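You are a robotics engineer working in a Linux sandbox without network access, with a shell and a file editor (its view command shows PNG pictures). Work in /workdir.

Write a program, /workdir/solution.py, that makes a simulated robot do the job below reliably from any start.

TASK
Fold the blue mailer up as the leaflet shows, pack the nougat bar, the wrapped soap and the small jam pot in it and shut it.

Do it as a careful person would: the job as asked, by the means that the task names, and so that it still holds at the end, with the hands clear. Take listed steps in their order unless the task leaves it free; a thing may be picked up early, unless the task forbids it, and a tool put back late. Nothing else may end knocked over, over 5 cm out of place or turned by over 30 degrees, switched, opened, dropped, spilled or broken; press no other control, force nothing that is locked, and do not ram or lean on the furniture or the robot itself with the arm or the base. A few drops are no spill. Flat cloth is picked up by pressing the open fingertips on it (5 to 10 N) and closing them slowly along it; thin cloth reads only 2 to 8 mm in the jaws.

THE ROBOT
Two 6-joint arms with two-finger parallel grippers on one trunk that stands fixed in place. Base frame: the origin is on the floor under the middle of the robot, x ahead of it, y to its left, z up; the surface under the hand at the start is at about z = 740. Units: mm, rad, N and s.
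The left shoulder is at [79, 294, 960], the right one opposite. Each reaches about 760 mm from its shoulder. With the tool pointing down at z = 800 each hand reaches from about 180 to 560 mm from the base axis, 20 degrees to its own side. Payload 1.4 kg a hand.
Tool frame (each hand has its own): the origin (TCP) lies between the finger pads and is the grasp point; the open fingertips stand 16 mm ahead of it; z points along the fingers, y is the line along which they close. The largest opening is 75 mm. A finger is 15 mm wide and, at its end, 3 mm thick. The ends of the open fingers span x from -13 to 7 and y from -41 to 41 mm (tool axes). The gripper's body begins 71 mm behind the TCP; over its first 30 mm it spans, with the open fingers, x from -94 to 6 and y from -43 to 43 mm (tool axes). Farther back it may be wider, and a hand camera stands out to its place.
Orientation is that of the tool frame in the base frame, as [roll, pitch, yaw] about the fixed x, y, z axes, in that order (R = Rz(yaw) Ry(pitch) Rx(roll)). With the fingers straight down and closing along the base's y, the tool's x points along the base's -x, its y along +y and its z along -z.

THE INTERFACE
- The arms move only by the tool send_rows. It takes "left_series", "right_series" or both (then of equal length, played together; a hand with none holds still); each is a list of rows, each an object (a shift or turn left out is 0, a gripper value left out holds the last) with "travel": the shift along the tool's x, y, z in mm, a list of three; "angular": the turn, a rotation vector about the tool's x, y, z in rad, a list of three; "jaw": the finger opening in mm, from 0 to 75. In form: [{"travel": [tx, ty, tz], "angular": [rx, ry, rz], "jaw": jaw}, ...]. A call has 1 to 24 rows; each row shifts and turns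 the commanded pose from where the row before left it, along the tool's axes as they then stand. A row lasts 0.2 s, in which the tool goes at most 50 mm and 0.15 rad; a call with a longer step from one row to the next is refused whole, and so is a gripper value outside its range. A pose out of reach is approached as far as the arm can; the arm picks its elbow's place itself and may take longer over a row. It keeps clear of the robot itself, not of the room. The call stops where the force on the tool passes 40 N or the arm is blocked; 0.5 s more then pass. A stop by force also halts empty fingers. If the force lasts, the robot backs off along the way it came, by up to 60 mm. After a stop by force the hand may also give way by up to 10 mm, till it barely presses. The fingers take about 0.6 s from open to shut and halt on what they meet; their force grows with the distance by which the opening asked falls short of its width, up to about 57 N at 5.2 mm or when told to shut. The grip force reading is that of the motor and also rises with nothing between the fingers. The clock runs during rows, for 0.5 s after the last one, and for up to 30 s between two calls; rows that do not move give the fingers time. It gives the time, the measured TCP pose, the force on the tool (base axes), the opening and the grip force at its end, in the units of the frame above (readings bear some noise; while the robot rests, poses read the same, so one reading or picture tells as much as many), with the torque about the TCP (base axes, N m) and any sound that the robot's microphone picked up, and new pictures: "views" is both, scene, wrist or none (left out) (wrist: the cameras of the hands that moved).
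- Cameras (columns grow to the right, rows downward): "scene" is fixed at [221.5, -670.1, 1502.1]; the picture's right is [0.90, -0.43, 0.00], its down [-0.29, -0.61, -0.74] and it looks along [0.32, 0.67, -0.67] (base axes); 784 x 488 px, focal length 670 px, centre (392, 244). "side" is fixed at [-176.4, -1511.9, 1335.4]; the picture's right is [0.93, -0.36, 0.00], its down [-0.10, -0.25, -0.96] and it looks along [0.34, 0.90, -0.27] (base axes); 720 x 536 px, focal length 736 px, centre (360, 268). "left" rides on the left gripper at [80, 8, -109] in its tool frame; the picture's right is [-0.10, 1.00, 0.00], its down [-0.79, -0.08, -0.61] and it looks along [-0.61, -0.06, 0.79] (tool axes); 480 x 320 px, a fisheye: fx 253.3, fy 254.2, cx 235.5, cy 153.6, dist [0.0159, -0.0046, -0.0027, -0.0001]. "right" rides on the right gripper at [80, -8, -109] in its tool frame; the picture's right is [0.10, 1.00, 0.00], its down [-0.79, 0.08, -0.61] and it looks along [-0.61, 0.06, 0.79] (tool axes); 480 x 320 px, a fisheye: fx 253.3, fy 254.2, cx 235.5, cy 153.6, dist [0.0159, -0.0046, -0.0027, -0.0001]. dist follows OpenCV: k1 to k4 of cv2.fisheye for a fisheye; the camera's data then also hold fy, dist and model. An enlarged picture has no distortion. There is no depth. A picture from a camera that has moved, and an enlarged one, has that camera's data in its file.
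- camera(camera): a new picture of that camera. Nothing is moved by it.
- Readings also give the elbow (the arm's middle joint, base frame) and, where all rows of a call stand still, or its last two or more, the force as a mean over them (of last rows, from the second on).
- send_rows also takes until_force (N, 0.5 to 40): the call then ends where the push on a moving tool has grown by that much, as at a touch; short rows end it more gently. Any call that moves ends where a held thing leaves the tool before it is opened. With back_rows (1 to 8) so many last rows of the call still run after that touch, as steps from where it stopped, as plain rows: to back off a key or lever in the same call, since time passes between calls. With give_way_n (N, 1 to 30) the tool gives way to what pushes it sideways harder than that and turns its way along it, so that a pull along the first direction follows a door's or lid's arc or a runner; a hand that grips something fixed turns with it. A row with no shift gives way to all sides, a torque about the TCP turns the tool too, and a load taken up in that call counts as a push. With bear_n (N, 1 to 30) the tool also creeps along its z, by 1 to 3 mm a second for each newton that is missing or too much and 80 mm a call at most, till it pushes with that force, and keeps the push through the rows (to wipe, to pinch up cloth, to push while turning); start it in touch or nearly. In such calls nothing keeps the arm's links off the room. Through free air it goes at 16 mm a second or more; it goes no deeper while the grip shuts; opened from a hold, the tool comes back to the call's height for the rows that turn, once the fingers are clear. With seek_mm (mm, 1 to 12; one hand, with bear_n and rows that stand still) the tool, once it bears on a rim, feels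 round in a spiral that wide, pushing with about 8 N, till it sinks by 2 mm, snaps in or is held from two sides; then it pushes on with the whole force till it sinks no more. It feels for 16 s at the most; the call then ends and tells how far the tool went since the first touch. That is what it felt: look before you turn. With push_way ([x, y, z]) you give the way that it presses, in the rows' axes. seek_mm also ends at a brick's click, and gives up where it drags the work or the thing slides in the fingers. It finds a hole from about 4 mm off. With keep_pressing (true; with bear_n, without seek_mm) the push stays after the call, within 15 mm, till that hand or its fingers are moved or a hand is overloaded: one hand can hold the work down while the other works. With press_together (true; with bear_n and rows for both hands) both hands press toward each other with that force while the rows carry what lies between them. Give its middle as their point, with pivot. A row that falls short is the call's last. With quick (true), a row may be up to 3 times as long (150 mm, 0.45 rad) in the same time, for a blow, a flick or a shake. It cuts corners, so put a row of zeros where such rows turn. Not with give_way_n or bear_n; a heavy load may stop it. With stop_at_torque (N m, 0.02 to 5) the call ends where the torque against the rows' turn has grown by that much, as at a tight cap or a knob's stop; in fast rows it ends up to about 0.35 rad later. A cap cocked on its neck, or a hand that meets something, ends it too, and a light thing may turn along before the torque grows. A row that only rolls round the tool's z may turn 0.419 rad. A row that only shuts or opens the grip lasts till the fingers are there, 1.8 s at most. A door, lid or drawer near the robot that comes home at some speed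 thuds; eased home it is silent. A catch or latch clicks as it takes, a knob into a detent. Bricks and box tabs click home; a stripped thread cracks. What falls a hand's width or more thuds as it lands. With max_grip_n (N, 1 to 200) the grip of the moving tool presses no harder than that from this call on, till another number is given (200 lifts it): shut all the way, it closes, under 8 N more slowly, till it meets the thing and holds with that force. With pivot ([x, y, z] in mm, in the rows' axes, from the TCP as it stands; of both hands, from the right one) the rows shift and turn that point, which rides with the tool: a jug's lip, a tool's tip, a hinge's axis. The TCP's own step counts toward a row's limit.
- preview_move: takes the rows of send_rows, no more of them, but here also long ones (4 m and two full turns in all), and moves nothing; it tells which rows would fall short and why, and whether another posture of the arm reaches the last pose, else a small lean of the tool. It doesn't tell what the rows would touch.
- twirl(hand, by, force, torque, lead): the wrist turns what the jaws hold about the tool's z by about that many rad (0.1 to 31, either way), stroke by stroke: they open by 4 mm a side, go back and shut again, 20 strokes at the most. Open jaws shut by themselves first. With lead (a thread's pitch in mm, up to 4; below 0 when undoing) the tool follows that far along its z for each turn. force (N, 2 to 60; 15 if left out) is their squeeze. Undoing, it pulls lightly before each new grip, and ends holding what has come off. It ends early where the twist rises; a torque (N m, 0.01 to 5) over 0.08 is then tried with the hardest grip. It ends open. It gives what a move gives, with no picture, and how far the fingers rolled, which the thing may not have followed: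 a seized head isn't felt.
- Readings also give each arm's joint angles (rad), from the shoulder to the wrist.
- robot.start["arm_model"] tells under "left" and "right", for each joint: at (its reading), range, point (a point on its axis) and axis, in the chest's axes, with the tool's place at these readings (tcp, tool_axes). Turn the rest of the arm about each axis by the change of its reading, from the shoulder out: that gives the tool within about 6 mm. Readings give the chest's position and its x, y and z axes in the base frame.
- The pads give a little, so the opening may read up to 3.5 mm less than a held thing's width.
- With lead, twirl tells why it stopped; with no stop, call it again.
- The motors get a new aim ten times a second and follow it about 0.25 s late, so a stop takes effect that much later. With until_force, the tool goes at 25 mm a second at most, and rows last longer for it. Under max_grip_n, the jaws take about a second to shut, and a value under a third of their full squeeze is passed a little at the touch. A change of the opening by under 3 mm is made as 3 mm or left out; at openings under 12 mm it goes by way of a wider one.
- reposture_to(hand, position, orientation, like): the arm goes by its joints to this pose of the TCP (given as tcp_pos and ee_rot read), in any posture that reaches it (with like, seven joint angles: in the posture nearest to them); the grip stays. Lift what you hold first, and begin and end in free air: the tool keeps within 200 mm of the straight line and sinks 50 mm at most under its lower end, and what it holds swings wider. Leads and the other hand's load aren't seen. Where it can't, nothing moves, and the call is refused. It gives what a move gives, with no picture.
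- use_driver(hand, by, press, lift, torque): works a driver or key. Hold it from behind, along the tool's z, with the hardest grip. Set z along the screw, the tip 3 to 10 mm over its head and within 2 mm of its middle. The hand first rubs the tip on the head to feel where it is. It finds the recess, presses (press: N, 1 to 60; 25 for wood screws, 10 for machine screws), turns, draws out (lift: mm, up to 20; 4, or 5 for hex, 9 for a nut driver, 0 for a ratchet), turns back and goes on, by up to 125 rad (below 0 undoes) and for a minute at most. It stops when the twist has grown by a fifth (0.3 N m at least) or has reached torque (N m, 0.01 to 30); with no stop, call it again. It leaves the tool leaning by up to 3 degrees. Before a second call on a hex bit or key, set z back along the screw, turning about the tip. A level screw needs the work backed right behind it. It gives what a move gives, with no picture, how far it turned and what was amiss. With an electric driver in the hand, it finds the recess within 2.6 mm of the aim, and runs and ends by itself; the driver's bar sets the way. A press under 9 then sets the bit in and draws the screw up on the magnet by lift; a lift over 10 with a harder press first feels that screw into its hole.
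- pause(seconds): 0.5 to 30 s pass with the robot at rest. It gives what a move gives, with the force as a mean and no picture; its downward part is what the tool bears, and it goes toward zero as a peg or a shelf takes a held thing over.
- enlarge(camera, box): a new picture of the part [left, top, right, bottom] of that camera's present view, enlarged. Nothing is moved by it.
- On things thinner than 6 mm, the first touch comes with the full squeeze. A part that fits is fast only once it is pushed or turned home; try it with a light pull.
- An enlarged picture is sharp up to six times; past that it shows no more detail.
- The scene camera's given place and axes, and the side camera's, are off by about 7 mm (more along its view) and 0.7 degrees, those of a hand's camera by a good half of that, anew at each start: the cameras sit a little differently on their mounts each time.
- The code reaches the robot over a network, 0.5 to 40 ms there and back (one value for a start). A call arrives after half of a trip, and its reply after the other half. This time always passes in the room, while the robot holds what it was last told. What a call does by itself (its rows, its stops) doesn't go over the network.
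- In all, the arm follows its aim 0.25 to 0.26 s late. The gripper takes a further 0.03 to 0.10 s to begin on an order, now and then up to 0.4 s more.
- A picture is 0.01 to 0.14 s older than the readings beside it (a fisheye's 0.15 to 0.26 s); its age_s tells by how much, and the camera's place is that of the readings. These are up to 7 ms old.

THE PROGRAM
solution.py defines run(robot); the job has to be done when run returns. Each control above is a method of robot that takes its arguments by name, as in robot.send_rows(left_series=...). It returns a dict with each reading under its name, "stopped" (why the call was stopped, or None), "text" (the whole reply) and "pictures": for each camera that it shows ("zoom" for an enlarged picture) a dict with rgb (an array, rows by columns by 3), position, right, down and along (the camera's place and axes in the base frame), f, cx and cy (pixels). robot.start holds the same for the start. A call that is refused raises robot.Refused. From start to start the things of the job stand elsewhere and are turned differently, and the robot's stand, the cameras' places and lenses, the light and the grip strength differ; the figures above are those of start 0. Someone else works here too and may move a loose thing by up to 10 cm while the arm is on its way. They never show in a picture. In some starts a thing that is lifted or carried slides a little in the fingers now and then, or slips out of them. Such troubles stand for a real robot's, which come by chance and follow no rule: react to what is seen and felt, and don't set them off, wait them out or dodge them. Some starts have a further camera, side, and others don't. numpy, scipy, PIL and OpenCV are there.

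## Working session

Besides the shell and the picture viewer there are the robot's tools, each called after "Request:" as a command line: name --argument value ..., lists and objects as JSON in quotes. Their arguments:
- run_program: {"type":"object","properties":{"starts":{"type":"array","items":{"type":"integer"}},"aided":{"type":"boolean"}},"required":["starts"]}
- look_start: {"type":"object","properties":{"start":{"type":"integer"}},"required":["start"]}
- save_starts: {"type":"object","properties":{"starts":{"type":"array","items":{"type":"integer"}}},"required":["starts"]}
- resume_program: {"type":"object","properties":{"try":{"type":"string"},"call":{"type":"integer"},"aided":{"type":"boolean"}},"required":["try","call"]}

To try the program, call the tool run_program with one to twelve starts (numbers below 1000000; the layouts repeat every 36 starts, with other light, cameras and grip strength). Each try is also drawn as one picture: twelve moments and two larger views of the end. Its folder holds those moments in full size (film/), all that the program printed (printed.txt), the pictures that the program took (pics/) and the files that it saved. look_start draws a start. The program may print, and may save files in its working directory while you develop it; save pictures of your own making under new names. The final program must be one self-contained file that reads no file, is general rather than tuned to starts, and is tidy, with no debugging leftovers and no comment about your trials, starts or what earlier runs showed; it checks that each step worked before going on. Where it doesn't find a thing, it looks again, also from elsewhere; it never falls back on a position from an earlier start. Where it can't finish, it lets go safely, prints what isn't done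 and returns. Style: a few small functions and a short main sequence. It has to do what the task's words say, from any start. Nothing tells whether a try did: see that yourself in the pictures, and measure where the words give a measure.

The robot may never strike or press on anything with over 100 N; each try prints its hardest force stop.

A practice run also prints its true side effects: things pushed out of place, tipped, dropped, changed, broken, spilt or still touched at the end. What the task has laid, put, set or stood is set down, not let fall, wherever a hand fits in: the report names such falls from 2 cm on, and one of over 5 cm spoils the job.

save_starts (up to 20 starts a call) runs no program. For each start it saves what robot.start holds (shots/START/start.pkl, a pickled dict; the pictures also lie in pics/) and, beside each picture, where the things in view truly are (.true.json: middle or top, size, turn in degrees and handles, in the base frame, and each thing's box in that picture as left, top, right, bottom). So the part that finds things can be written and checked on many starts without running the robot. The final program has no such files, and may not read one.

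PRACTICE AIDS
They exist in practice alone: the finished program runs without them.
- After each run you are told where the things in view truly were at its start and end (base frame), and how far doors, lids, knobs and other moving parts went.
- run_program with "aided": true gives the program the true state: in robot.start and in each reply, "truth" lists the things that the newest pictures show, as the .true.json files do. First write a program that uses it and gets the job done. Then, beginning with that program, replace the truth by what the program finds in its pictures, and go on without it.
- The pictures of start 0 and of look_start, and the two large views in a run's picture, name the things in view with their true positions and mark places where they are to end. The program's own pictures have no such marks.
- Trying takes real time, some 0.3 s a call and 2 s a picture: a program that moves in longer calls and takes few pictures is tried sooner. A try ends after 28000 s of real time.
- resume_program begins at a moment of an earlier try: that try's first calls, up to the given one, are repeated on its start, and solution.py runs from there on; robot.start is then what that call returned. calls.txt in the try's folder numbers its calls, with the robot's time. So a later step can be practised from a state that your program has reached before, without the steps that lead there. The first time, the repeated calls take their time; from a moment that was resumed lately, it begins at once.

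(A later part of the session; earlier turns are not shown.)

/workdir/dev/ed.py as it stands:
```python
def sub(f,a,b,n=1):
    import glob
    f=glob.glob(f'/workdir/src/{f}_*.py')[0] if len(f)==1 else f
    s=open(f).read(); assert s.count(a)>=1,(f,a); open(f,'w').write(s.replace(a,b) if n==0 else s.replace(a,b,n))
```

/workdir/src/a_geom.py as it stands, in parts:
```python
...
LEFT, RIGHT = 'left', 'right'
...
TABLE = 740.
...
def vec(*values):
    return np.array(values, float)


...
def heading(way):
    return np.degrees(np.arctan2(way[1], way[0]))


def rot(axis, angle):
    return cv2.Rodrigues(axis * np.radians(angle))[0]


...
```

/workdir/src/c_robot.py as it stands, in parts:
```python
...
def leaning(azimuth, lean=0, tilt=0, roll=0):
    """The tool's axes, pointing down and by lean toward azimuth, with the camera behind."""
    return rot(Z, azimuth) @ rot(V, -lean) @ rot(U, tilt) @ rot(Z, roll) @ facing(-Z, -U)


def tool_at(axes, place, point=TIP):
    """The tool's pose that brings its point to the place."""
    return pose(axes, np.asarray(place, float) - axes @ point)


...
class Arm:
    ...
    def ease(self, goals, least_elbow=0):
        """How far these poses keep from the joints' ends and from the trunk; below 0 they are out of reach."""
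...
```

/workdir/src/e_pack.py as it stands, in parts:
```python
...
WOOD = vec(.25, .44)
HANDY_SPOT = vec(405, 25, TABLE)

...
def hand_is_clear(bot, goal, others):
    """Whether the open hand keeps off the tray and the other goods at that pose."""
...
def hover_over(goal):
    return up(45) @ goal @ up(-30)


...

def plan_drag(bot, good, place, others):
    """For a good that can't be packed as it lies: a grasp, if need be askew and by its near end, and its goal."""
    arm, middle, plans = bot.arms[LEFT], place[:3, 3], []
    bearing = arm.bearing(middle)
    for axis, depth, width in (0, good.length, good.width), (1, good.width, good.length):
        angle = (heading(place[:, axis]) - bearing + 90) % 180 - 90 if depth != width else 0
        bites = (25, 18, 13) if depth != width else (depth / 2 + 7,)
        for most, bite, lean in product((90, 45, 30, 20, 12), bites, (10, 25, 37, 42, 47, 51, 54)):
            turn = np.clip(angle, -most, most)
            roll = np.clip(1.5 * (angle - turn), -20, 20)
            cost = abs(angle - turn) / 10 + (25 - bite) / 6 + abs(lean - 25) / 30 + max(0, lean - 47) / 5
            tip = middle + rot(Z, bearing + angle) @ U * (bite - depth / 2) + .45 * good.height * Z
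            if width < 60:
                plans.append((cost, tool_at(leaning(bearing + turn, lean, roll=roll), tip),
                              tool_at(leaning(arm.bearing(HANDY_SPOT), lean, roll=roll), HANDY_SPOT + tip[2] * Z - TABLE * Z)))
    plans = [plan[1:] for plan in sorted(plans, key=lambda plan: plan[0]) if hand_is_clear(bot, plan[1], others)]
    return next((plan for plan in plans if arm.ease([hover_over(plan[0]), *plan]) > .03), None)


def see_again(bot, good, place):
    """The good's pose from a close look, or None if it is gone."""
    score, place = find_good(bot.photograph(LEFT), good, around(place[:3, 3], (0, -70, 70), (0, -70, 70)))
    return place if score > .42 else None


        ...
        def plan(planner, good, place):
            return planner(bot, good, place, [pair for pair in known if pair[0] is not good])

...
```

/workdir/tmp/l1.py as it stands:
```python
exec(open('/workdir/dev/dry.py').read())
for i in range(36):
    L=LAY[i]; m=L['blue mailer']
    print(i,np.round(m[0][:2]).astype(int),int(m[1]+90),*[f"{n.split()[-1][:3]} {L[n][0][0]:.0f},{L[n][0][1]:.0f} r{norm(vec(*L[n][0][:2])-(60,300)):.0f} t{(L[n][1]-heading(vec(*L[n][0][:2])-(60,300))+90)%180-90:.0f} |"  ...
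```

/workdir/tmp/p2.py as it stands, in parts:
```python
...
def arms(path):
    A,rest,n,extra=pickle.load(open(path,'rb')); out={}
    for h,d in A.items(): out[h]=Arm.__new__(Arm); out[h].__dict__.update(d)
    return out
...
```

```bash
cd /workdir && cat src/b_vision.py src/f_close.py src/g_main.py; cat dev/hooks.py dev/mk.sh dev/lg.sh; cat tmp/d4.py
```

```text
# ---------------------------------------------------------------- seeing the mailer

def camera_pose(picture):
    return pose(np.stack([picture['right'], picture['down'], picture['along']], 1), picture['position'])


def project(picture, camera, points):
    x, y, z = np.moveaxis(apply(inv(camera), points), -1, 0)
    if picture.get('model') == 'fisheye':
        r = np.maximum(np.hypot(x, y), 1e-9)
        t = np.arctan2(r, z)
        scale = t * np.polyval([*picture['dist'][::-1], 1], t * t) / r
    else:
        scale = 1 / np.maximum(z, 1e-3)
    return np.stack([picture['cx'] + picture['f'] * x * scale,
                     picture['cy'] + picture.get('fy', picture['f']) * y * scale], -1)


def smooth(picture, sigma=.6):
    return cv2.GaussianBlur(picture['rgb'].astype('f4'), (0, 0), sigma)


def sample(image, pixels):
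    pixels = np.asarray(pixels, 'f4') - .5
    return cv2.remap(image, pixels[..., 0], pixels[..., 1], cv2.INTER_LINEAR, borderMode=cv2.BORDER_REPLICATE)


def in_picture(image, pixels):
    return np.all((pixels > 2) & (pixels < vec(*image.shape[1::-1]) - 2), -1)


def blueness(colours):
    return (colours[..., 2] - colours[..., 0]) / (colours.sum(-1) + 30)


def plan_view(picture, camera, corner, shape, cell, height):
    """The picture laid on a level grid (rows along y, columns along x), and where it covers the grid."""
    x, y = np.meshgrid(corner[0] + cell * np.arange(shape[1]), corner[1] + cell * np.arange(shape[0]))
    points = np.stack([x, y, np.full(shape, TABLE + height)], -1)
    pixels = project(picture, camera, points)
    rays = points - camera[:3, 3]
    seen = (rays @ camera[:3, 2] > .3 * norm(rays, axis=-1)) & in_picture(picture['rgb'], pixels)
    return sample(smooth(picture), pixels), seen


def find_blank(views, yaws):
    """The rough pose of the flat blank, by matching its silhouette with the blue in the pictures."""
    corner, cell = vec(-150, -850), 5
    evidence = np.zeros((300, 240), 'f4')
    for picture, camera in views:
        colours, seen = plan_view(picture, camera, corner, evidence.shape, cell, CARD)
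        evidence += seen * ((blueness(colours) > .1) * 1. - (blueness(colours) < -.08))
    matches = []
    for yaw in yaws:
        shape = np.zeros((133, 133), 'u1')
        for *_, outline in PANELS.values():
            cv2.fillPoly(shape, [np.int32((outline @ rot(Z, yaw)[:2, :2].T / cell + 66) * 16)], 1, shift=4)
        template = np.float32(2. * shape - cv2.dilate(shape, np.ones((9, 9), 'u1')))
        _, score, _, place = cv2.minMaxLoc(cv2.matchTemplate(evidence, template, cv2.TM_CCORR))
        matches.append((score / shape.sum(), *(corner + cell * (vec(*place) + 66)), yaw))
    score, *best = max(matches)
    return on_table(*best) if score > .15 else None


def follow_mailer(picture, camera, box, folds):
    """The level pose near box at which the mailer's silhouette covers the most blue and the least wood."""
    blue = blueness(smooth(picture)[2::4, 2::4])
    evidence, rim = (blue > .1) * 1. - (blue < -.08), on_panels(folds, EDGE_PANEL, EDGE_PLACE)

    def score(box):
        shape, pixels = np.zeros(evidence.shape, 'u1'), np.int32(project(picture, camera, apply(box, rim)) * 4)
        for index in range(len(PANELS)):
            cv2.fillPoly(shape, [pixels[EDGE_PANEL == index]], 1, shift=4)
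        return evidence[shape > 0].sum()

    for step in 40, 40, 30, 20, 20, 15, 10, 10, 7, 5, 3:
        box = max((box @ pose(rot(Z, turn * step / 3), (u * step, v * step, 0))
                   for u in (0, -1, 1) for v in (0, -1, 1) for turn in (0, -1, 1)), key=score)
    return box


def first_hit(frames, eye, points):
    """For the ray from the eye to each point, the part of that way at which it first meets a panel."""
    nearest = np.full(len(points), np.inf)
    for name, frame in frames.items():
        start = apply(inv(frame), eye)
        way = apply(inv(frame), points) - start
        part = -start[2] / (way[:, 2] + 1e-9)
        hit = (part > 0) & inside(PANELS[name][3], start + way * part[:, None])
        nearest = np.where(hit, np.minimum(nearest, part), nearest)
    return nearest


def on_panels(folds, owner, points):
    frames = np.array(list(panel_frames(folds).values()))[owner]
    return np.einsum('nij,nj->ni', frames[:, :3, :3], points) + frames[:, :3, 3]


def visible_edges(picture, view, folds):
    """The edge points at which a blue face is seen to end on its brown cut or on the background."""
    frames, eye = panel_frames(folds), view[:3, 3]
    ray = np.array([apply(inv(frame), eye) for frame in frames.values()])[EDGE_PANEL] - EDGE_PLACE
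    distance = norm(ray, axis=1)
    points = EDGE_PLACE + np.sign(ray[:, 2:]) * Z * CARD / 2
    places = on_panels(folds, EDGE_PANEL, points)
    cut_pixels = CARD * (ray * EDGE_OUT).sum(1) / distance ** 2 * picture['f']
    alone = np.isinf(first_hit(frames, eye, on_panels(folds, EDGE_PANEL, points + 5 * EDGE_OUT)))
    return points, ((abs(ray[:, 2]) > .15 * distance) & (first_hit(frames, eye, places) > 1 - 1 / distance)
                    & (alone | EDGE_CUT & (cut_pixels > 1.3)) & ((places - eye) @ view[:3, 2] > .4 * distance)
                    & in_picture(picture['rgb'], project(picture, view, places)))


def find_edges(image, pixels, outward, reach):
    """Along each outward line, the nearest clear change from blue to a warm colour."""
    offsets = np.arange(-reach - 2.5, reach + 2.51, .5)
    lines = pixels[:, None] + outward[:, None] * offsets[:, None]
    colours = sample(image, lines)
    blue, valid = blueness(colours), in_picture(image, lines)
    beyond = np.minimum(blue[:, 7:-3], blue[:, 10:])
    clear = (blue[:, :-10] > .07) & (beyond < np.minimum(.02, blue[:, :-10] - .12)) & valid[:, :-10] & valid[:, 10:]
    score = clear * np.minimum(blue[:, 3:-7] - blue[:, 7:-3], 1) * (1 - .6 * abs(offsets[5:-5]) / reach)
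    best = score.argmax(1)
    level = np.take_along_axis(colours[..., 2] - colours[..., 0], best[:, None] + np.arange(11), 1)
    level = np.minimum.accumulate(level, 1)
    share = (level - level[:, -1:]) / (level[:, :1] - level[:, -1:] + 1e-6)
    return pixels + outward * (offsets[best] + .5 * (share.sum(1) - .5))[:, None], score.max(1) > .03


def fit_mailer(picture, view, folds, spread, loose, reaches=(18, 12, 8, 5, 3, 3)):
    """Refines the camera's pose in the mailer's frame and the loose folds, by the edges in one picture.

    spread says how far the mailer's pose may be off (as a twist), loose the same for each fold.
    Gives the number of edge points that agree, the view, the folds and the view's information matrix.
    """
    image, names, x = smooth(picture), list(loose), np.zeros(6 + len(loose))

    def state(x):
        return view @ untwist(x), {**folds, **{n: folds.get(n, 0) + d for n, d in zip(names, x[6:])}}

    def pixels(x, owner, points):
        camera, angles = state(x)
        return project(picture, camera, on_panels(angles, owner, points))

    for reach in reaches:
        points, seen = visible_edges(picture, *state(x))
        owner, points, out = EDGE_PANEL[seen], points[seen], EDGE_OUT[seen]
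        if len(points) < 25:
            return 0, view, folds, None
        here = pixels(x, owner, points)
        normal = (pixels(x, owner, points + np.cross(out, Z)) - here)[:, ::-1] * (1, -1)
        normal *= np.sign(((pixels(x, owner, points + out) - here) * normal).sum(1))[:, None]
        normal /= norm(normal, axis=1)[:, None] + 1e-9
        targets, found = find_edges(image, here, normal, reach)

        def error(x):
            return ((pixels(x, owner, points) - targets) * normal).sum(1)[found]

        def prior(x):
            return np.r_[twist(view @ inv(state(x)[0])) / spread, x[6:] / vec(*loose.values())]

        for _ in range(3):
            weight = 1 / np.hypot(1, error(x) / max(.6, reach / 5)) ** 1.5
            x, information = least_squares(lambda x: np.r_[weight * error(x), 2 * prior(x)], x, 1)
    return (abs(error(x)) < 1).sum(), *state(x), information[:6, :6]


def find_tips(picture, camera, opening):
    """How far the fingertips, seen against the blue card, lie from their nominal places (tool axes)."""
    blue, found = blueness(smooth(picture, 1)), []
    tips = np.array([(5, s * (opening / 2 + 1.5), 13.6) for s in (-1, 1)])
    for column, row in project(picture, camera, tips).astype(int):
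        left, top = max(0, column - 55), max(0, row - 55)
        window = blue[top:row + 75, left:column + 55]
        dull = window < .55 * np.median(window[:12])
        if not dull.any():
            return None
        brown = cv2.dilate(np.uint8(window < np.median(window[dull]) - .13), np.ones((5, 5), 'u1'))
        grey = np.uint8(dull & (brown == 0))
        labels = cv2.connectedComponents(cv2.morphologyEx(grey, cv2.MORPH_OPEN, np.ones((3, 3), 'u1')))[1]
        if not labels[-1].any():
            return None
        rows, columns = np.nonzero(labels == np.bincount(labels[-1])[1:].argmax() + 1)
        found.append((left + columns[rows < rows.min() + 5].mean() + .5, top + rows.min()))

    def error(x):
        return (project(picture, camera, tips + x) - found).ravel()

    offset = least_squares(error, np.zeros(3), 3)[0]
    return offset if abs(error(offset)).max() < 3 and norm(offset) < 14 else None


# ---------------------------------------------------------------- the lid

def wing_path(side):
    """One finger backs the lid while the other sweeps the wing round; gives poses and openings."""
    pitch, height = (15, 35) if side > 0 else (35, 45)
    lid, axes = panel('lid', back=90), rot(Z, -side * pitch) @ facing(-side * V, -U)
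    way = ((-22, 150, 30), (-14, 114, 30), (20, 114, 44), (37, 104, 56), (40, 87, 58), (33, 68, 50), (21, 55, 36),
           (10, 49, 20), (4, 48, 9))
    return ([lid @ tool_at(axes, (117.7 + height, side * v, off), fingertip(np.sign(axes[2, 1]), width))
             for off, v, width in way], [width for *_, width in way])


def leave_wing(bot, hand):
    path, widths = wing_path(SIDE[hand])
    bot.move(hand, *path[-2:3:-1], shift(0, SIDE[hand] * 45) @ path[4], shift(0, SIDE[hand] * 70, 70) @ path[4],
             jaw=widths[-2:3:-1] + [widths[4]] * 2)
    bot.folds[hand + ' wing'] = 97


def squeeze_wing(bot, hand):
    """Overbends the wing so that it stays turned in; ends with wing and lid between the fingers."""
    path, widths = wing_path(SIDE[hand])
    for _ in range(3):
        bot.move(hand, shift(-20, SIDE[hand] * 40, 50) @ path[0], jaw=widths[0], max_grip_n=200)
        bot.look(hand, {'lid': 2})
        bot.move(hand, path[0])
        bot.move(hand, *path[1:], jaw=widths[1:], step=15)
        if 4.3 < shut(bot, hand) < 9:
            bot.folds[hand + ' wing'] = 172
            return
        bot.move(hand, path[-1], path[-2], shift(0, SIDE[hand] * 110) @ path[-2], jaw=24, step=15)
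    raise Stuck(f'the {hand} wing was not folded')


def on_tuck(lid, tuck, along, slant, width=None):
    """The near fingertip on the tuck flap and, unless the width is given, the far one on the lid."""
    frames = panel_frames({'back': 90, 'lid': lid, 'tuck': tuck})
    touch = apply(inv(frames['lid']) @ frames['tuck'], (227.5 + along, -20, -CARD / 2))
    width = width or (touch[2] + CARD / 2) / cos(slant)
    return frames['lid'] @ tool_at(rot(V, slant) @ facing(-U, -V), touch, fingertip(1, width)), width


def on_lid(lid, along, slant, width):
    return panel('lid', back=90, lid=lid) @ tool_at(rot(V, slant) @ facing(-U, -V), (117.7 + along, -20, -CARD / 2),
                                                    fingertip(-1, width))


def fold_tuck(bot):
    """While the left hand holds the lid, the right pushes the tuck flap over and keeps it between its fingers."""
    start = on_tuck(0, -20, 40, -15, 46)[0]
    bot.move(RIGHT, shift(0, -110) @ start, start, jaw=46)
    for way, towards, force in ((((0, 43, -15), (20, 43, -15), (40, 43, -15)), 25, 7),
                                (((55, 43, -12), (70, 42, -10)), 60, 7), (((85, 39, -7), (100, 35, -3)), 90, 7)):
        bot.move(RIGHT, *[on_tuck(0, *stage, 46)[0] for stage in way], step=10,
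                 push=-force * vec(cos(towards), 0, sin(towards)))
    held, width = on_tuck(0, 118, 33, 0)
    bot.move(RIGHT, on_tuck(0, 110, 34, 0, 38)[0], held, jaw=(38, width), push=-5 * Z)


def lower_lid(bot):
    """Brings the lid down with the tuck flap bent in, lets the flap go inside the front wall and presses home."""
    for way, push in ((((12, 10, 34), (25, 24, 36), (40, 39, 36)), -5 * Z), (((52, 40, 36), (59, 40, 36), (65, 40, 36)), (1, 0, -5))):
        poses, widths = zip(*[on_tuck(lid, 120, along, slant) for lid, slant, along in way])
        bot.move(RIGHT, *poses, jaw=widths, step=10, push=push, max_grip_n=10)
    way = (68, 55, 52), (74, 66, 62), (82, 75, 70), (90, 85, 70)
    bot.move(RIGHT, *[on_lid(lid, 65, slant, width) for lid, slant, width in way], jaw=[w for *_, w in way], step=6,
             push=-7 * Z, max_grip_n=200)
    bot.move(RIGHT, up(90) @ on_lid(90, 65, 85, 70), step=15)
    bot.folds.update({'lid': 90, 'tuck': 90})


def shut_mailer(bot):
    """Steps 6 and 7 of the leaflet."""
    bot.park(LEFT)
    bot.move(RIGHT, shift(-20, -20) @ astride(-1, 130), jaw=26)
    bot.look(RIGHT, {'lid': 2})
    hold_side(bot, RIGHT)
    carry(bot, RIGHT, on_table(bot.box[0, 3], -80, 0))
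    squeeze_wing(bot, LEFT)
    release_side(bot, RIGHT, (-10, -90, 100))
    bot.go(LEFT, push=-8 * Z)
    squeeze_wing(bot, RIGHT)
    leave_wing(bot, RIGHT)
    fold_tuck(bot)
    leave_wing(bot, LEFT)
    lower_lid(bot)


# ---------------------------------------------------------------- the job

def let_go(bot):
    """Opens both hands where they are, draws them out along the fingers and parks them."""
    for hand, arm in bot.arms.items():
        with suppress(Blocked):
            bot.go(hand, arm.goal, up(1) @ arm.goal, up(2) @ arm.goal, up(40) @ arm.goal @ up(-40),
                   jaw=min(75, bot.opening(hand) + 28), max_grip_n=200)
    for hand, arm in bot.arms.items():
        with suppress(Blocked):
            bot.go(hand, shift(0, 30 * SIDE[hand], max(0, TABLE + 170 - arm.goal[2, 3])) @ arm.goal)
            bot.park(hand)


def run(robot):
    bot = Bot(robot)
    steps = [(calibrate, 'finding the mailer'), (fold_tray, 'folding it'), (pack_goods, 'packing the goods'),
             (shut_mailer, 'shutting the lid')]
    try:
        while steps:
            steps[0][0](bot)
            steps.pop(0)
        print('The mailer is folded, packed and shut.')
    except (Stuck, robot.Refused) as trouble:
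        print(f'Stopped: {trouble}. Not done:', ', '.join(name for _, name in steps))
    let_go(bot)

# ======================= dev hooks
import pickle,sys,traceback
np.set_printoptions(precision=1,suppress=True,linewidth=200)
LOG=open('log.txt','w'); DEV={'n':0,'k':0,'truth':{}}
def log(*a): print(*a,file=LOG,flush=True)
def _short(n): return ''.join(w[0] for w in n.split()[2:])
def truth(r):
    for t in r.get('truth',[]):
        DEV['truth'][t['name']]=t
        if t['name'] in('nougat bar','wrapped soap','small jam pot') and not DEV.get('packing'):
            o=DEV.setdefault('at',{}).setdefault(t['name'],t['centre'])
            if norm(np.subtract(o,t['centre']))>3: log('   MOVED',DEV['n'],t['name'],o,t['centre']); DEV['at'][t['name']]=t['centre']
    T=r.get('truth',[])
    return ' '.join(f"{_short(t['name'])}={t['now']:.{DEV.get('digits',0)}f}" for t in T if 'now' in t and abs(t['now'])>3.5 and (not 87.5<t['now']<92 or t['name'].endswith(DEV.get('always',('back wall','front wall')))))+' '+' '.join(f"[{t['centre'][0]:.0f},{t['centre'][1]:.0f},{t['centre'][2]-741:.0f}] y{(t['yaw']+270)%360-180:.0f} t{t['tilt']}" for t in T if t['name']=='blue mailer')
class Counter:
    def __init__(s,r): s.r=r; s.start=r.start; s.Refused=r.Refused
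    def __getattr__(s,k):
        def f(**kw):
            DEV['n']+=1; r=getattr(s.r,k)(**kw); DEV['last']=r
            if k=='send_rows':
                x=[l for l in r['text'].split('\n') if any(w in l for w in('heard','stopped','out of reach'))]
                if x: log('   TEXT',DEV['n'],' | '.join(x)[:150])
            return r
        return f
def _caller():
    f=sys._getframe(2)
    while f.f_code.co_name in("move","go","park","shut","sink","creep","<listcomp>"): f=f.f_back
    return f.f_code.co_name
_go=Bot.go
def go(s,h,*g,**k):
    try: _go(s,h,*g,**k)
    finally:
        Bi=inv(s.box); G=s.arms[h].goal; r=s.reply; I=lambda v:','.join(f'{x:.0f}' for x in v)
        log(DEV['n'],h[0],f"{r['clock']:.0f}",_caller(),'to',I(apply(Bi@G,TIP)),'e',I(Bi[:3,:3]@(apply(s.measured(h),TIP)-apply(G,TIP))),'F',I(Bi[:3,:3]@r[h+'_contact_force']),'w',r[h+'_grip_width'],f"g{r[h+'_gripper_force']:.0f}",'|',(_things() if DEV.get('packing') and _caller() in('pack','drag','pack_goods') else truth(r)))
Bot.go=go
_photo=Bot.photograph
def photograph(s,h): DEV['pic']=_photo(s,h); return DEV['pic']
Bot.photograph=photograph
def overlay(pic,view,folds,k=2):
    im=cv2.resize(pic['rgb'][...,::-1],None,fx=k,fy=k,interpolation=cv2.INTER_CUBIC); im=np.uint8(255*(im/255)**.75)
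    P,seen=visible_edges(pic,view,folds)
    for u,v in project(pic,view,on_panels(folds,EDGE_PANEL[seen],P[seen]))*k: cv2.circle(im,(int(u),int(v)),1,(0,255,0),-1)
    return im
_fit=fit_mailer
def fit_mailer(*a,**k):
    r=_fit(*a,**k); DEV.setdefault('fits',[]).append(r[0]); return r
_look=Bot.look
def look(s,h,loose={},*a,**k):
    box,folds=s.box,dict(s.folds); DEV['fits']=[]; ok=_look(s,h,loose,*a,**k); pic,cam=DEV['pic']; DEV['k']+=1; T=DEV['last'].get('truth',[])
    cv2.imwrite(f"s{DEV['k']:03d}.png",overlay(pic,inv(s.box)@cam,s.folds)); pickle.dump((pic,cam,box,folds,loose,a,k,T),open(f"look{DEV['k']:03d}.pkl",'wb'))
    tr={t['name'][12:].replace(' wall','').replace('lid wing','wing').replace(' flap',''):t['now'] for t in T if 'now' in t}
    log('  LOOK',DEV['k'],h[0],_caller(),f"n={max(DEV['fits'])}/{visible_edges(pic,inv(s.box)@cam,s.folds)[1].sum()}",'d',twist(inv(box)@s.box).round(0),f'box {s.box[0,3]:.0f},{s.box[1,3]:.0f},{heading(s.box[:,0]):.1f}',' '.join(f"{_short('a b '+n)}={s.folds.get(n,0):.1f}({tr.get(n,'?')})" for n in loose),'|',truth(DEV['last']).split('[')[-1] if T else '')
    return ok
Bot.look=look
_solve=solve_flaws
def solve_flaws(b,sights): r=_solve(b,sights); log('  cal',len(sights),round(r,1)); return r
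def save(b,name,**extra):
    pickle.dump(({h:a.__dict__ for h,a in b.arms.items()},{k:v for k,v in b.__dict__.items() if k not in('robot','reply','arms')},DEV['n'],extra),open(name+'.pkl','wb')); log('SAVED',name,'at call',DEV['n'])
def load(robot,path):
    A,rest,DEV['n'],extra=pickle.load(open('/workdir/runs/'+path+'.pkl','rb')); b=Bot.__new__(Bot); b.__dict__.update(rest); b.robot=Counter(robot); b.reply=robot.start; b.arms={}; b.extra=extra
    for h,d in A.items(): b.arms[h]=Arm.__new__(Arm); b.arms[h].adrift=False; b.arms[h].__dict__.update(d)
    return b
def snap(b,cam='side',half=170,at=(0,0,60)):
    cams=DEV.setdefault('cams',{})
    if cam not in cams:
        try: cams[cam]=b.robot.camera(camera=cam)['pictures'][cam]
        except Exception: DEV['n']-=1; return snap(b,'scene',half,at)
    c=cams[cam]; P=apply(b.box,at); u,v=project(c,camera_pose(c),P); k=half*c['f']/norm(P-c['position']); H,W=c['rgb'].shape[:2]
    r=b.robot.enlarge(camera=cam,box=[max(0,int(u-k*W/H)),max(0,int(v-k)),min(W,int(u+k*W/H)),min(H,int(v+k))])
    DEV['k']+=1; cv2.imwrite(f"s{DEV['k']:03d}.png",r['pictures']['zoom']['rgb'][...,::-1]); log('   SNAP',DEV['k'],truth(r))
def _stage(name):
    f=globals()[name]
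    def g(b,*a,**k):
        if name.startswith(('pack','drag','shut','fold_tuck','lower')): DEV['packing']=1
        save(b,'_'.join([name]+[x for x in a if isinstance(x,str)]).replace(' ','_')+(a[0].name[:4] if a and isinstance(a[0],Good) else ''),args=[tuple(x) if isinstance(x,Good) else x for x in a])
        try: return f(b,*a,**k)
        except Exception as e:
            if not getattr(e,'seen',0): e.seen=1; log('FAIL',repr(e) if isinstance(e,Stuck) else traceback.format_exc())
            raise
    globals()[name]=g
for _n in('take_front_wall','crease_walls','lay_down','fold_ears','stroke_back_wall','right_walls','drag','raise_side','press_tabs','pack_goods','pack','shut_mailer','fold_tuck','lower_lid'):
    if _n in globals(): _stage(_n)
def _things(): return ' '.join(f"{t['name'].split()[-1]}[{t['centre'][0]:.0f},{t['centre'][1]:.0f},{t['centre'][2]-740:.0f}]y{t.get('yaw',0):.0f}t{t.get('tilt',0)}" for t in DEV['last'].get('truth',[]) if t['name'] in('nougat bar','wrapped soap','small jam pot'))
_fg=find_good
def find_good(sight,good,middles):
    r=_fg(sight,good,middles); log('  GOOD',good.name,f'{r[0]:.2f}',None if r[1] is None else (r[1][:2,3].round(0),round(heading(r[1][:,0]))),'|',_things()); return r
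_let_go=let_go
def let_go(b):
    log('END',_things()); snap(b,'scene',190); snap(b); _let_go(b)
_run=run
def whole(robot):
    try: _run(Counter(robot))
    except Exception: log('CRASH',traceback.format_exc())
cd /workdir; cat src/[a-g]_*.py dev/hooks.py - > solution.py
# usage: lg.sh [grep-regex] [ids|-] [ncols] [run]
cd /workdir; d=$(ls -dt runs/${4:-*}* | head -1); echo $d; tr -s ' ' < $d/log.txt | sed -E 's/\[ /[/g; s/\. / /g; s/-0([, ])/0\1/g' | grep -E "${1:-.}" | cut -c1-200; [ "${2:--}" != 0 ] && python3 dev/sheet.py $d ${2:--} ${3:-4}
exec(open('/workdir/dev/dry.py').read())
import time
N={'nougat bar':'nougat bar','soap':'wrapped soap','jam pot':'small jam pot'}
Bot.photograph=lambda s,h:None
_drag,_pack=drag,pack
def drag(b,g,s,e):
    _drag(b,g,s,e); P=TRUE[g.name]; a=b.arms[LEFT]; TRUE[g.name]=e@inv(s)@P; TRUE[g.name]=pose(rot(Z,heading(TRUE[g.name][:,0])),(*TRUE[g.name][:2,3],TABLE))
    q=apply(inv(P)@s,TIP); OUT.append('DRAG '+g.name[:4]+f' lean{np.degrees(np.arccos(-s[2,2])):.0f} at{q[0]:.0f},{q[1]:.0f} m{(heading((inv(P)@s)[:,1])+45)%90-45:.0f} cam{(s@a.mount)[2,3]-740:.0f}')
def pack(b,g,t,l): OUT.append(g.name[:4]+f' {np.degrees(np.arccos(-t[2,2])):.0f}'); return _pack(b,g,t,l)
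def find_good(sight,g,m): return (.7 if len(m)==9 else .5),TRUE[g.name]
for i in map(int,sys.argv[1:] or range(36)):
    t=time.time(); b=fresh(i); b.box=on_table(395,-185,-40); b.folds={'front':89,'back':89,**{f'{h} {n}':90 for h in SIDE for n in('front ear','back ear','outer','top','inner')}}
    b.move(LEFT,astride(1,150)); b.move(LEFT,astride(1,24)); WORST.clear(); NEAR.clear(); release_side(b,LEFT,(-20,120,130))
    TRUE={g.name:pose(rot(Z,LAY[i][N[g.name]][1]),(*LAY[i][N[g.name]][0][:2],TABLE)) for g in GOODS}; OUT=[]
    try: pack_goods(b)
    except Stuck as e: OUT=OUT[:5]+[str(e)]
    if len(OUT)!=3 or bad(.03) or near(3) or 'not' in OUT[-1]: print(i,OUT,[(k[0],k[1],float(v[0]),v[1]) for k,v in bad(.03)],[(k[1],*v) for k,v in near(3)],round(time.time()-t))
```

```bash
cd /workdir && cat dev/dry.py dev/ed.py; python3 tmp/l1.py | head -45
```

```text
import pickle,sys,glob
for f in sorted(glob.glob('/workdir/src/[a-g]_*.py')): exec(open(f).read())
np.set_printoptions(precision=1,suppress=True,linewidth=200)
class Fake:
    def pause(s,**k): pass
    def __init__(s,i): s.start=pickle.load(open(f'/workdir/shots/{i}/start.pkl','rb'))
GRID=np.array([(u,v,0.) for u in np.arange(-117,283,7) for v in np.arange(-221,222,7)]); _o=[];_p=[]
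for i,(n,(*_,o)) in enumerate(PANELS.items()): m=inside(o,GRID); _p+=list(GRID[m])+[(*c,0) for c in o]; _o+=[i]*(m.sum()+len(o))
_o=np.array(_o);_p=np.array(_p); OWN=[list(PANELS)[i] for i in _o]
def cloud(f): return on_panels(f,_o,_p)
def boxd(P,lo,hi): return norm(np.maximum(0,np.maximum(vec(*lo)-P,P-vec(*hi))),axis=1)
def hand_dist(P):
    cyl=np.hypot(np.maximum(0,np.hypot(P[:,0]+44,P[:,1])-32),np.maximum(0,np.maximum(-250-P[:,2],P[:,2]+85)))
    return np.min([boxd(P,(-100,-45,-85),(10,45,-52)),cyl,boxd(P,(0,-20,-128),(100,20,-98))],0)
NEAR={}
def near(lim=12): return [(k,v) for k,v in NEAR.items() if v[0]<lim]
WORST={}; ROWS=[0]
def send(self,hand,ticks,options,again=2):
    arm=self.arms[hand]; q=getattr(arm,'fq',arm.rest); f=sys._getframe(2); f=f.f_back if f.f_code.co_name=='move' else f; key=(f.f_code.co_name,f.f_lineno,hand[0])
    for T,w in ticks:
        q,e=arm.inverse(T,q); m=abs(q[:,None]-arm.limits).min(1); room=min(apply(T,(0,0,-240))[0]-125,(T@arm.mount)[0,3]-170)
        WORST[key]=min(WORST.get(key,(9,)),(round(m.min()-e/50,2),f'q{m.argmin()+1}'),(round(room/150,2),'body'))
        G=arm.true_tool(q); P=apply(inv(G)@self.box,cloud(self.folds)); d=hand_dist(P)
        k=d.argmin(); NEAR[key]=min(NEAR.get(key,(999,)),(round(d[k]),OWN[k]))
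    arm.fq=q; arm.sent=T; self.reply={**self.reply,hand+'_joint angles':np.insert(q,2,0)}; ROWS[0]+=len(ticks)*.2+.7; self.clicks+=1
class Any(float):
    __lt__=__gt__=lambda a,b:True
Bot.send=send; Bot.opening=lambda s,h:Any(68); Bot.measured=lambda s,h:s.arms[h].goal
Bot.photograph=lambda s,h:None; find_blank=lambda *a:None
def look(s,h,loose={},**k):
    for n in loose: s.folds.setdefault(n,0)
    return True
Bot.look=look
LAY=pickle.load(open('/workdir/tmp/lay2.pkl','rb'))
def fresh(i):
    b=Bot(Fake(i)); m=LAY[i]['blue mailer']; b.box=on_table(*m[0][:2],m[1]+90); WORST.clear(); NEAR.clear(); ROWS[0]=0; b.park(LEFT); b.park(RIGHT); return b
def bad(lim=.12): return [(k,v) for k,v in WORST.items() if v[0]<lim]
def sub(f,a,b,n=1):
    import glob
    f=glob.glob(f'/workdir/src/{f}_*.py')[0] if len(f)==1 else f
    s=open(f).read(); assert s.count(a)>=1,(f,a); open(f,'w').write(s.replace(a,b) if n==0 else s.replace(a,b,n))
0 [ 346 -114] -19 bar 480,195 r433 t-4 | soa 369,214 r321 t-70 | pot 298,192 r261 t-28 |
1 [ 357 -116] 0 bar 606,113 r577 t-58 | soa 484,109 r465 t1 | pot 332,160 r306 t-70 |
2 [ 333 -110] 1 bar 518,203 r468 t-59 | soa 417,172 r379 t2 | pot 238,189 r210 t73 |
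3 [ 326 -225] 9 bar 386,136 r365 t-55 | soa 327,90 r340 t-47 | pot 241,167 r225 t-66 |
4 [ 441 -288] -25 bar 515,36 r526 t16 | soa 416,-19 r478 t59 | pot 340,20 r396 t-31 |
5 [ 448 -145] 14 bar 642,175 r595 t-16 | soa 467,172 r427 t-72 | pot 606,101 r581 t-70 |
6 [ 442 -148] -7 bar 647,109 r617 t43 | soa 545,145 r509 t-6 | pot 462,127 r438 t-29 |
7 [ 463 -234] -8 bar 375,46 r405 t54 | soa 508,44 r516 t-36 | pot 357,123 r346 t42 |
8 [ 456 -181] -5 bar 486,140 r455 t-43 | soa 684,50 r672 t-22 | pot 680,146 r639 t50 |
9 [ 318 -105] -38 bar 407,189 r364 t-38 | soa 219,210 r183 t56 | pot 326,184 r290 t-57 |
10 [ 474 -308] -27 bar 711,-30 r730 t-53 | soa 497,14 r522 t-81 | pot 417,-14 r475 t-10 |
11 [ 442 -174] -11 bar 494,120 r470 t90 | soa 675,66 r658 t-63 | pot 560,26 r570 t32 |
12 [ 382 -133] 5 bar 709,197 r657 t32 | soa 549,117 r522 t-30 | pot 385,209 r337 t-54 |
13 [ 434 -195] -11 bar 609,118 r578 t5 | soa 506,79 r498 t-76 | pot 393,58 r412 t-41 |
14 [340 -13] 5 bar 656,179 r608 t-13 | soa 426,208 r377 t-82 | pot 552,200 r502 t-63 |
15 [ 395 -182] -15 bar 430,151 r399 t56 | soa 596,156 r555 t34 | pot 519,116 r495 t-52 |
16 [425 -99] -29 bar 448,190 r403 t22 | soa 566,181 r520 t23 | pot 300,142 r287 t15 |
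17 [ 449 -270] -27 bar 525,37 r534 t-21 | soa 680,-16 r696 t81 | pot 420,53 r437 t2 |
18 [ 336 -187] 20 bar 547,151 r509 t36 | soa 360,107 r357 t22 | pot 275,160 r257 t-26 |
19 [ 381 -303] 19 bar 452,-13 r502 t-52 | soa 354,19 r407 t77 | pot 553,20 r567 t30 |
20 [ 453 -168] 16 bar 361,110 r356 t4 | soa 556,84 r541 t61 | pot 401,185 r360 t-82 |
21 [ 482 -168] 31 bar 624,104 r597 t28 | soa 482,64 r484 t-59 | pot 396,137 r373 t1 |
22 [ 390 -164] 33 bar 546,125 r517 t-38 | soa 418,125 r398 t48 | pot 300,171 r272 t-87 |
23 [476 -27] -33 bar 618,273 r559 t-70 | soa 621,179 r574 t81 | pot 426,239 r371 t39 |
24 [ 468 -321] 19 bar 713,8 r715 t-44 | soa 512,6 r539 t67 | pot 486,124 r461 t-41 |
25 [378 -53] 18 bar 436,246 r380 t43 | soa 343,228 r292 t16 | pot 263,235 r213 t-69 |
26 [ 363 -165] 0 bar 685,118 r651 t15 | soa 355,151 r330 t10 | pot 492,150 r457 t-43 |
27 [ 424 -146] 50 bar 572,187 r524 t-20 | soa 340,123 r331 t41 | pot 447,122 r426 t31 |
28 [ 446 -189] 17 bar 519,48 r524 t-46 | soa 701,28 r696 t-33 | pot 445,53 r457 t35 |
29 [ 480 -230] 7 bar 700,3 r706 t26 | soa 390,33 r424 t9 | pot 517,113 r494 t-6 |
30 [ 416 -180] 18 bar 581,104 r557 t-36 | soa 493,86 r483 t41 | pot 389,103 r383 t-43 |
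31 [ 470 -162] 25 bar 624,239 r567 t-2 | soa 580,126 r548 t-39 | pot 476,186 r431 t20 |
32 [ 352 -162] -12 bar 567,146 r530 t-33 | soa 366,173 r331 t71 | pot 274,244 r221 t63 |
33 [ 352 -233] -22 bar 465,32 r486 t53 | soa 586,8 r602 t74 | pot 321,22 r381 t78 |
34 [ 350 -266] 13 bar 335,14 r397 t42 | soa 580,0 r600 t-52 | pot 492,96 r478 t-22 |
35 [ 425 -181] -11 bar 761,147 r718 t-51 | soa 453,91 r445 t46 | pot 591,83 r574 t20 |
```

```bash
cd /workdir && python3 - <<'E'
exec(open('dev/ed.py').read())
s=open('src/e_pack.py').read()
a=s.index('def plan_drag'); b=s.index('def see_again')
new='''def plan_drag(bot, good, place, others):
    """For a good that can't be packed as it lies: a grasp, if need be askew and by its near end, and its goal."""
    arm, middle, plans = bot.arms[LEFT], place[:3, 3], []
    bearing, homeward = arm.bearing(middle), arm.bearing(HANDY_SPOT)
    for axis, depth, width in (0, good.length, good.width), (1, good.width, good.length):
        angle = (heading(place[:, axis]) - bearing + 90) % 180 - 90 if depth != width else 0
        bites = (25, 18, 13) if depth != width else (depth / 2 + 7,)
        for most, bite, lean in product((90, 45, 30, 20, 12), bites, (10, 25, 37, 42, 47, 51, 54)):
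            turn, tip = np.clip(angle, -most, most), vec(bite - depth / 2, 0, .45 * good.height)
            roll = np.clip(1.5 * (angle - turn), -20, 20)
            start = tool_at(leaning(bearing + turn, lean, roll=roll), middle + rot(Z, bearing + angle) @ tip)
            end = tool_at(leaning(homeward, lean, roll=roll), HANDY_SPOT + rot(Z, homeward) @ tip)
            cost = abs(angle - turn) / 10 + (25 - bite) / 6 + abs(lean - 25) / 30 + max(0, lean - 47) / 5
            if width < 60 and (most == 90 or abs(angle) > most) and hand_is_clear(bot, start, others):
                plans.append((cost, start, end))
    return next((plan for _, *plan in sorted(plans, key=lambda plan: plan[0])
                 if arm.ease(plan[:1]) > .03 and arm.ease([hover_over(plan[0]), *plan]) > .03), None)


'''
open('src/e_pack.py','w').write(s[:a]+new+s[b:])
sub('e','HANDY_SPOT = vec(405, 25, TABLE)','HANDY_SPOT = vec(400, 45, TABLE)')
E
time python3 tmp/d4.py 6 8 9 10 11 12 17 23 24 26 28 29 33 34 35 2>&1 | cut -c1-260
```

```text
6 ['jam  32', 'soap 32', 'DRAG noug lean37 at-17,-0 m0 cam59', 'noug 32'] [] [] 1
8 ['noug 32', 'jam  37', 'DRAG soap lean47 at4,0 m-0 cam36', 'soap 32'] [] [] 3
9 ['jam  32', 'noug 32', 'DRAG soap lean10 at0,-5 m0 cam119', 'soap 32'] [] [] 2
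10 ['jam  32', 'soap 32', 'DRAG noug lean54 at24,-0 m29 cam22', 'noug 32'] [] [] 5
11 ['noug 32', 'jam  32', 'DRAG soap lean47 at-0,-5 m-0 cam35', 'soap 32'] [] [] 2
12 ['jam  32', 'soap 32', 'DRAG noug lean42 at18,-0 m0 cam47', 'noug 32'] [] [] 2
17 ['jam  32', 'noug 32', 'DRAG soap lean51 at-0,-5 m-0 cam24', 'soap 32'] [] [] 2
23 ['jam  32', 'DRAG noug lean42 at-18,0 m0 cam47', 'noug 32', 'DRAG soap lean25 at0,-5 m-0 cam89', 'soap 32'] [] [] 2
24 ['jam  32', 'DRAG soap lean25 at0,-5 m0 cam89', 'soap 32', 'DRAG noug lean54 at18,0 m12 cam22', 'noug 32'] [] [] 4
26 ['soap 32', 'jam  32', 'DRAG noug lean37 at18,0 m0 cam59', 'noug 32'] [] [] 1
28 ['jam  32', 'noug 32', 'DRAG soap lean47 at-4,0 m7 cam41', 'soap 32'] [] [] 4
29 ['soap 32', 'jam  32', 'DRAG noug lean47 at17,0 m0 cam35', 'noug 32'] [] [] 2
33 ['jam  32', 'noug 32', 'DRAG soap lean37 at0,-5 m-0 cam60', 'soap 32'] [] [] 1
34 ['jam  32', 'DRAG noug lean25 at18,0 m0 cam87', 'noug 32', 'DRAG soap lean37 at4,0 m0 cam60', 'soap 32'] [] [] 2
35 ['soap 32', 'jam  32', 'DRAG noug lean54 at-17,-0 m19 cam21', 'noug 32'] [] [] 4
real	0m36.639s
user	0m36.769s
sys	0m0.054s
```

```bash
cd /workdir && cat tmp/s2.py; time python3 tmp/s2.py 2>&1 | tail -40
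```

```text
exec(open('/workdir/dev/dry.py').read())
import time
for i in range(36):
    b=fresh(i); b0=b.box; t=time.time(); p=handier_place(b,b.box[0,3]-75)
    if p is None: continue
    def clr(B):
        P=apply(B,EDGE_PLACE)[:,:2]; out=[]
        for g,n in zip(GOODS,('nougat bar','wrapped soap','small jam pot')):
            F=pose(rot(Z,LAY[i][n][1]),(*LAY[i][n][0][:2],0)); Q=abs(apply(inv(F),np.c_[P,0*P[:,0]])[:,:2])-(g.length/2,g.width/2); out.append(norm(np.maximum(Q,0),axis=1).min())
        return round(min(out))
    slide_blank(b,p); g=apply(inv(p)@b.arms[RIGHT].goal,TIP); refind_blank(b)
    print(i,b0[:2,3].round(0),round(heading(b0[:,0])),'->',(p-b0)[:2,3].round(0),round(heading(p[:,0])-heading(b0[:,0])),'ease',round(b.arms[RIGHT].ease([p@pry_pose(t) for t in(-14,34)]),2),'clr',[clr(blend(b0,p,k)) for k in(0,.3,.6,1)],'spot',g.round(0),bad(.1),round(time.time()-t))
9 [ 318. -105.] -38 -> [20.  0.] 0 ease 0.13 clr [46, 46, 47, 49] spot [  0. -40.  51.] [] 1
19 [ 381. -303.] 19 -> [0. 0.] -10 ease 0.29 clr [66, 68, 59, 46] spot [  -0. -190.   51.] [] 1
21 [ 482. -168.] 31 -> [-40. -30.] -10 ease 0.14 clr [30, 40, 45, 51] spot [   0. -190.   51.] [] 1
23 [476. -27.] -33 -> [-40. -60.] 0 ease 0.3 clr [0, 20, 41, 70] spot [   0. -190.   51.] [] 1
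24 [ 468. -321.] 19 -> [-20.   0.] -10 ease 0.17 clr [89, 85, 82, 78] spot [  -0. -190.   51.] [] 1
27 [ 424. -146.] 50 -> [-40. -60.] -20 ease 0.19 clr [5, 29, 54, 89] spot [  -0. -190.   51.] [] 1
29 [ 480. -230.] 7 -> [-40. -60.] 0 ease 0.19 clr [17, 34, 50, 72] spot [   0. -190.   51.] [] 1
31 [ 470. -162.] 25 -> [-20. -60.] 0 ease 0.14 clr [49, 65, 82, 106] spot [   0. -190.   51.] [(('park', 188, 'l'), (np.float64(0.07), 'body'))] 1
real	0m7.541s
user	0m7.690s
sys	0m0.040s
```

```bash
cd /workdir && sh dev/mk.sh <<'E'
run=whole
E
python3 -c "import ast;ast.parse(open('solution.py').read())" && python3 tmp/d7.py 2>&1 | tail -8 | cut -c1-300
```

```text
(no output)
```

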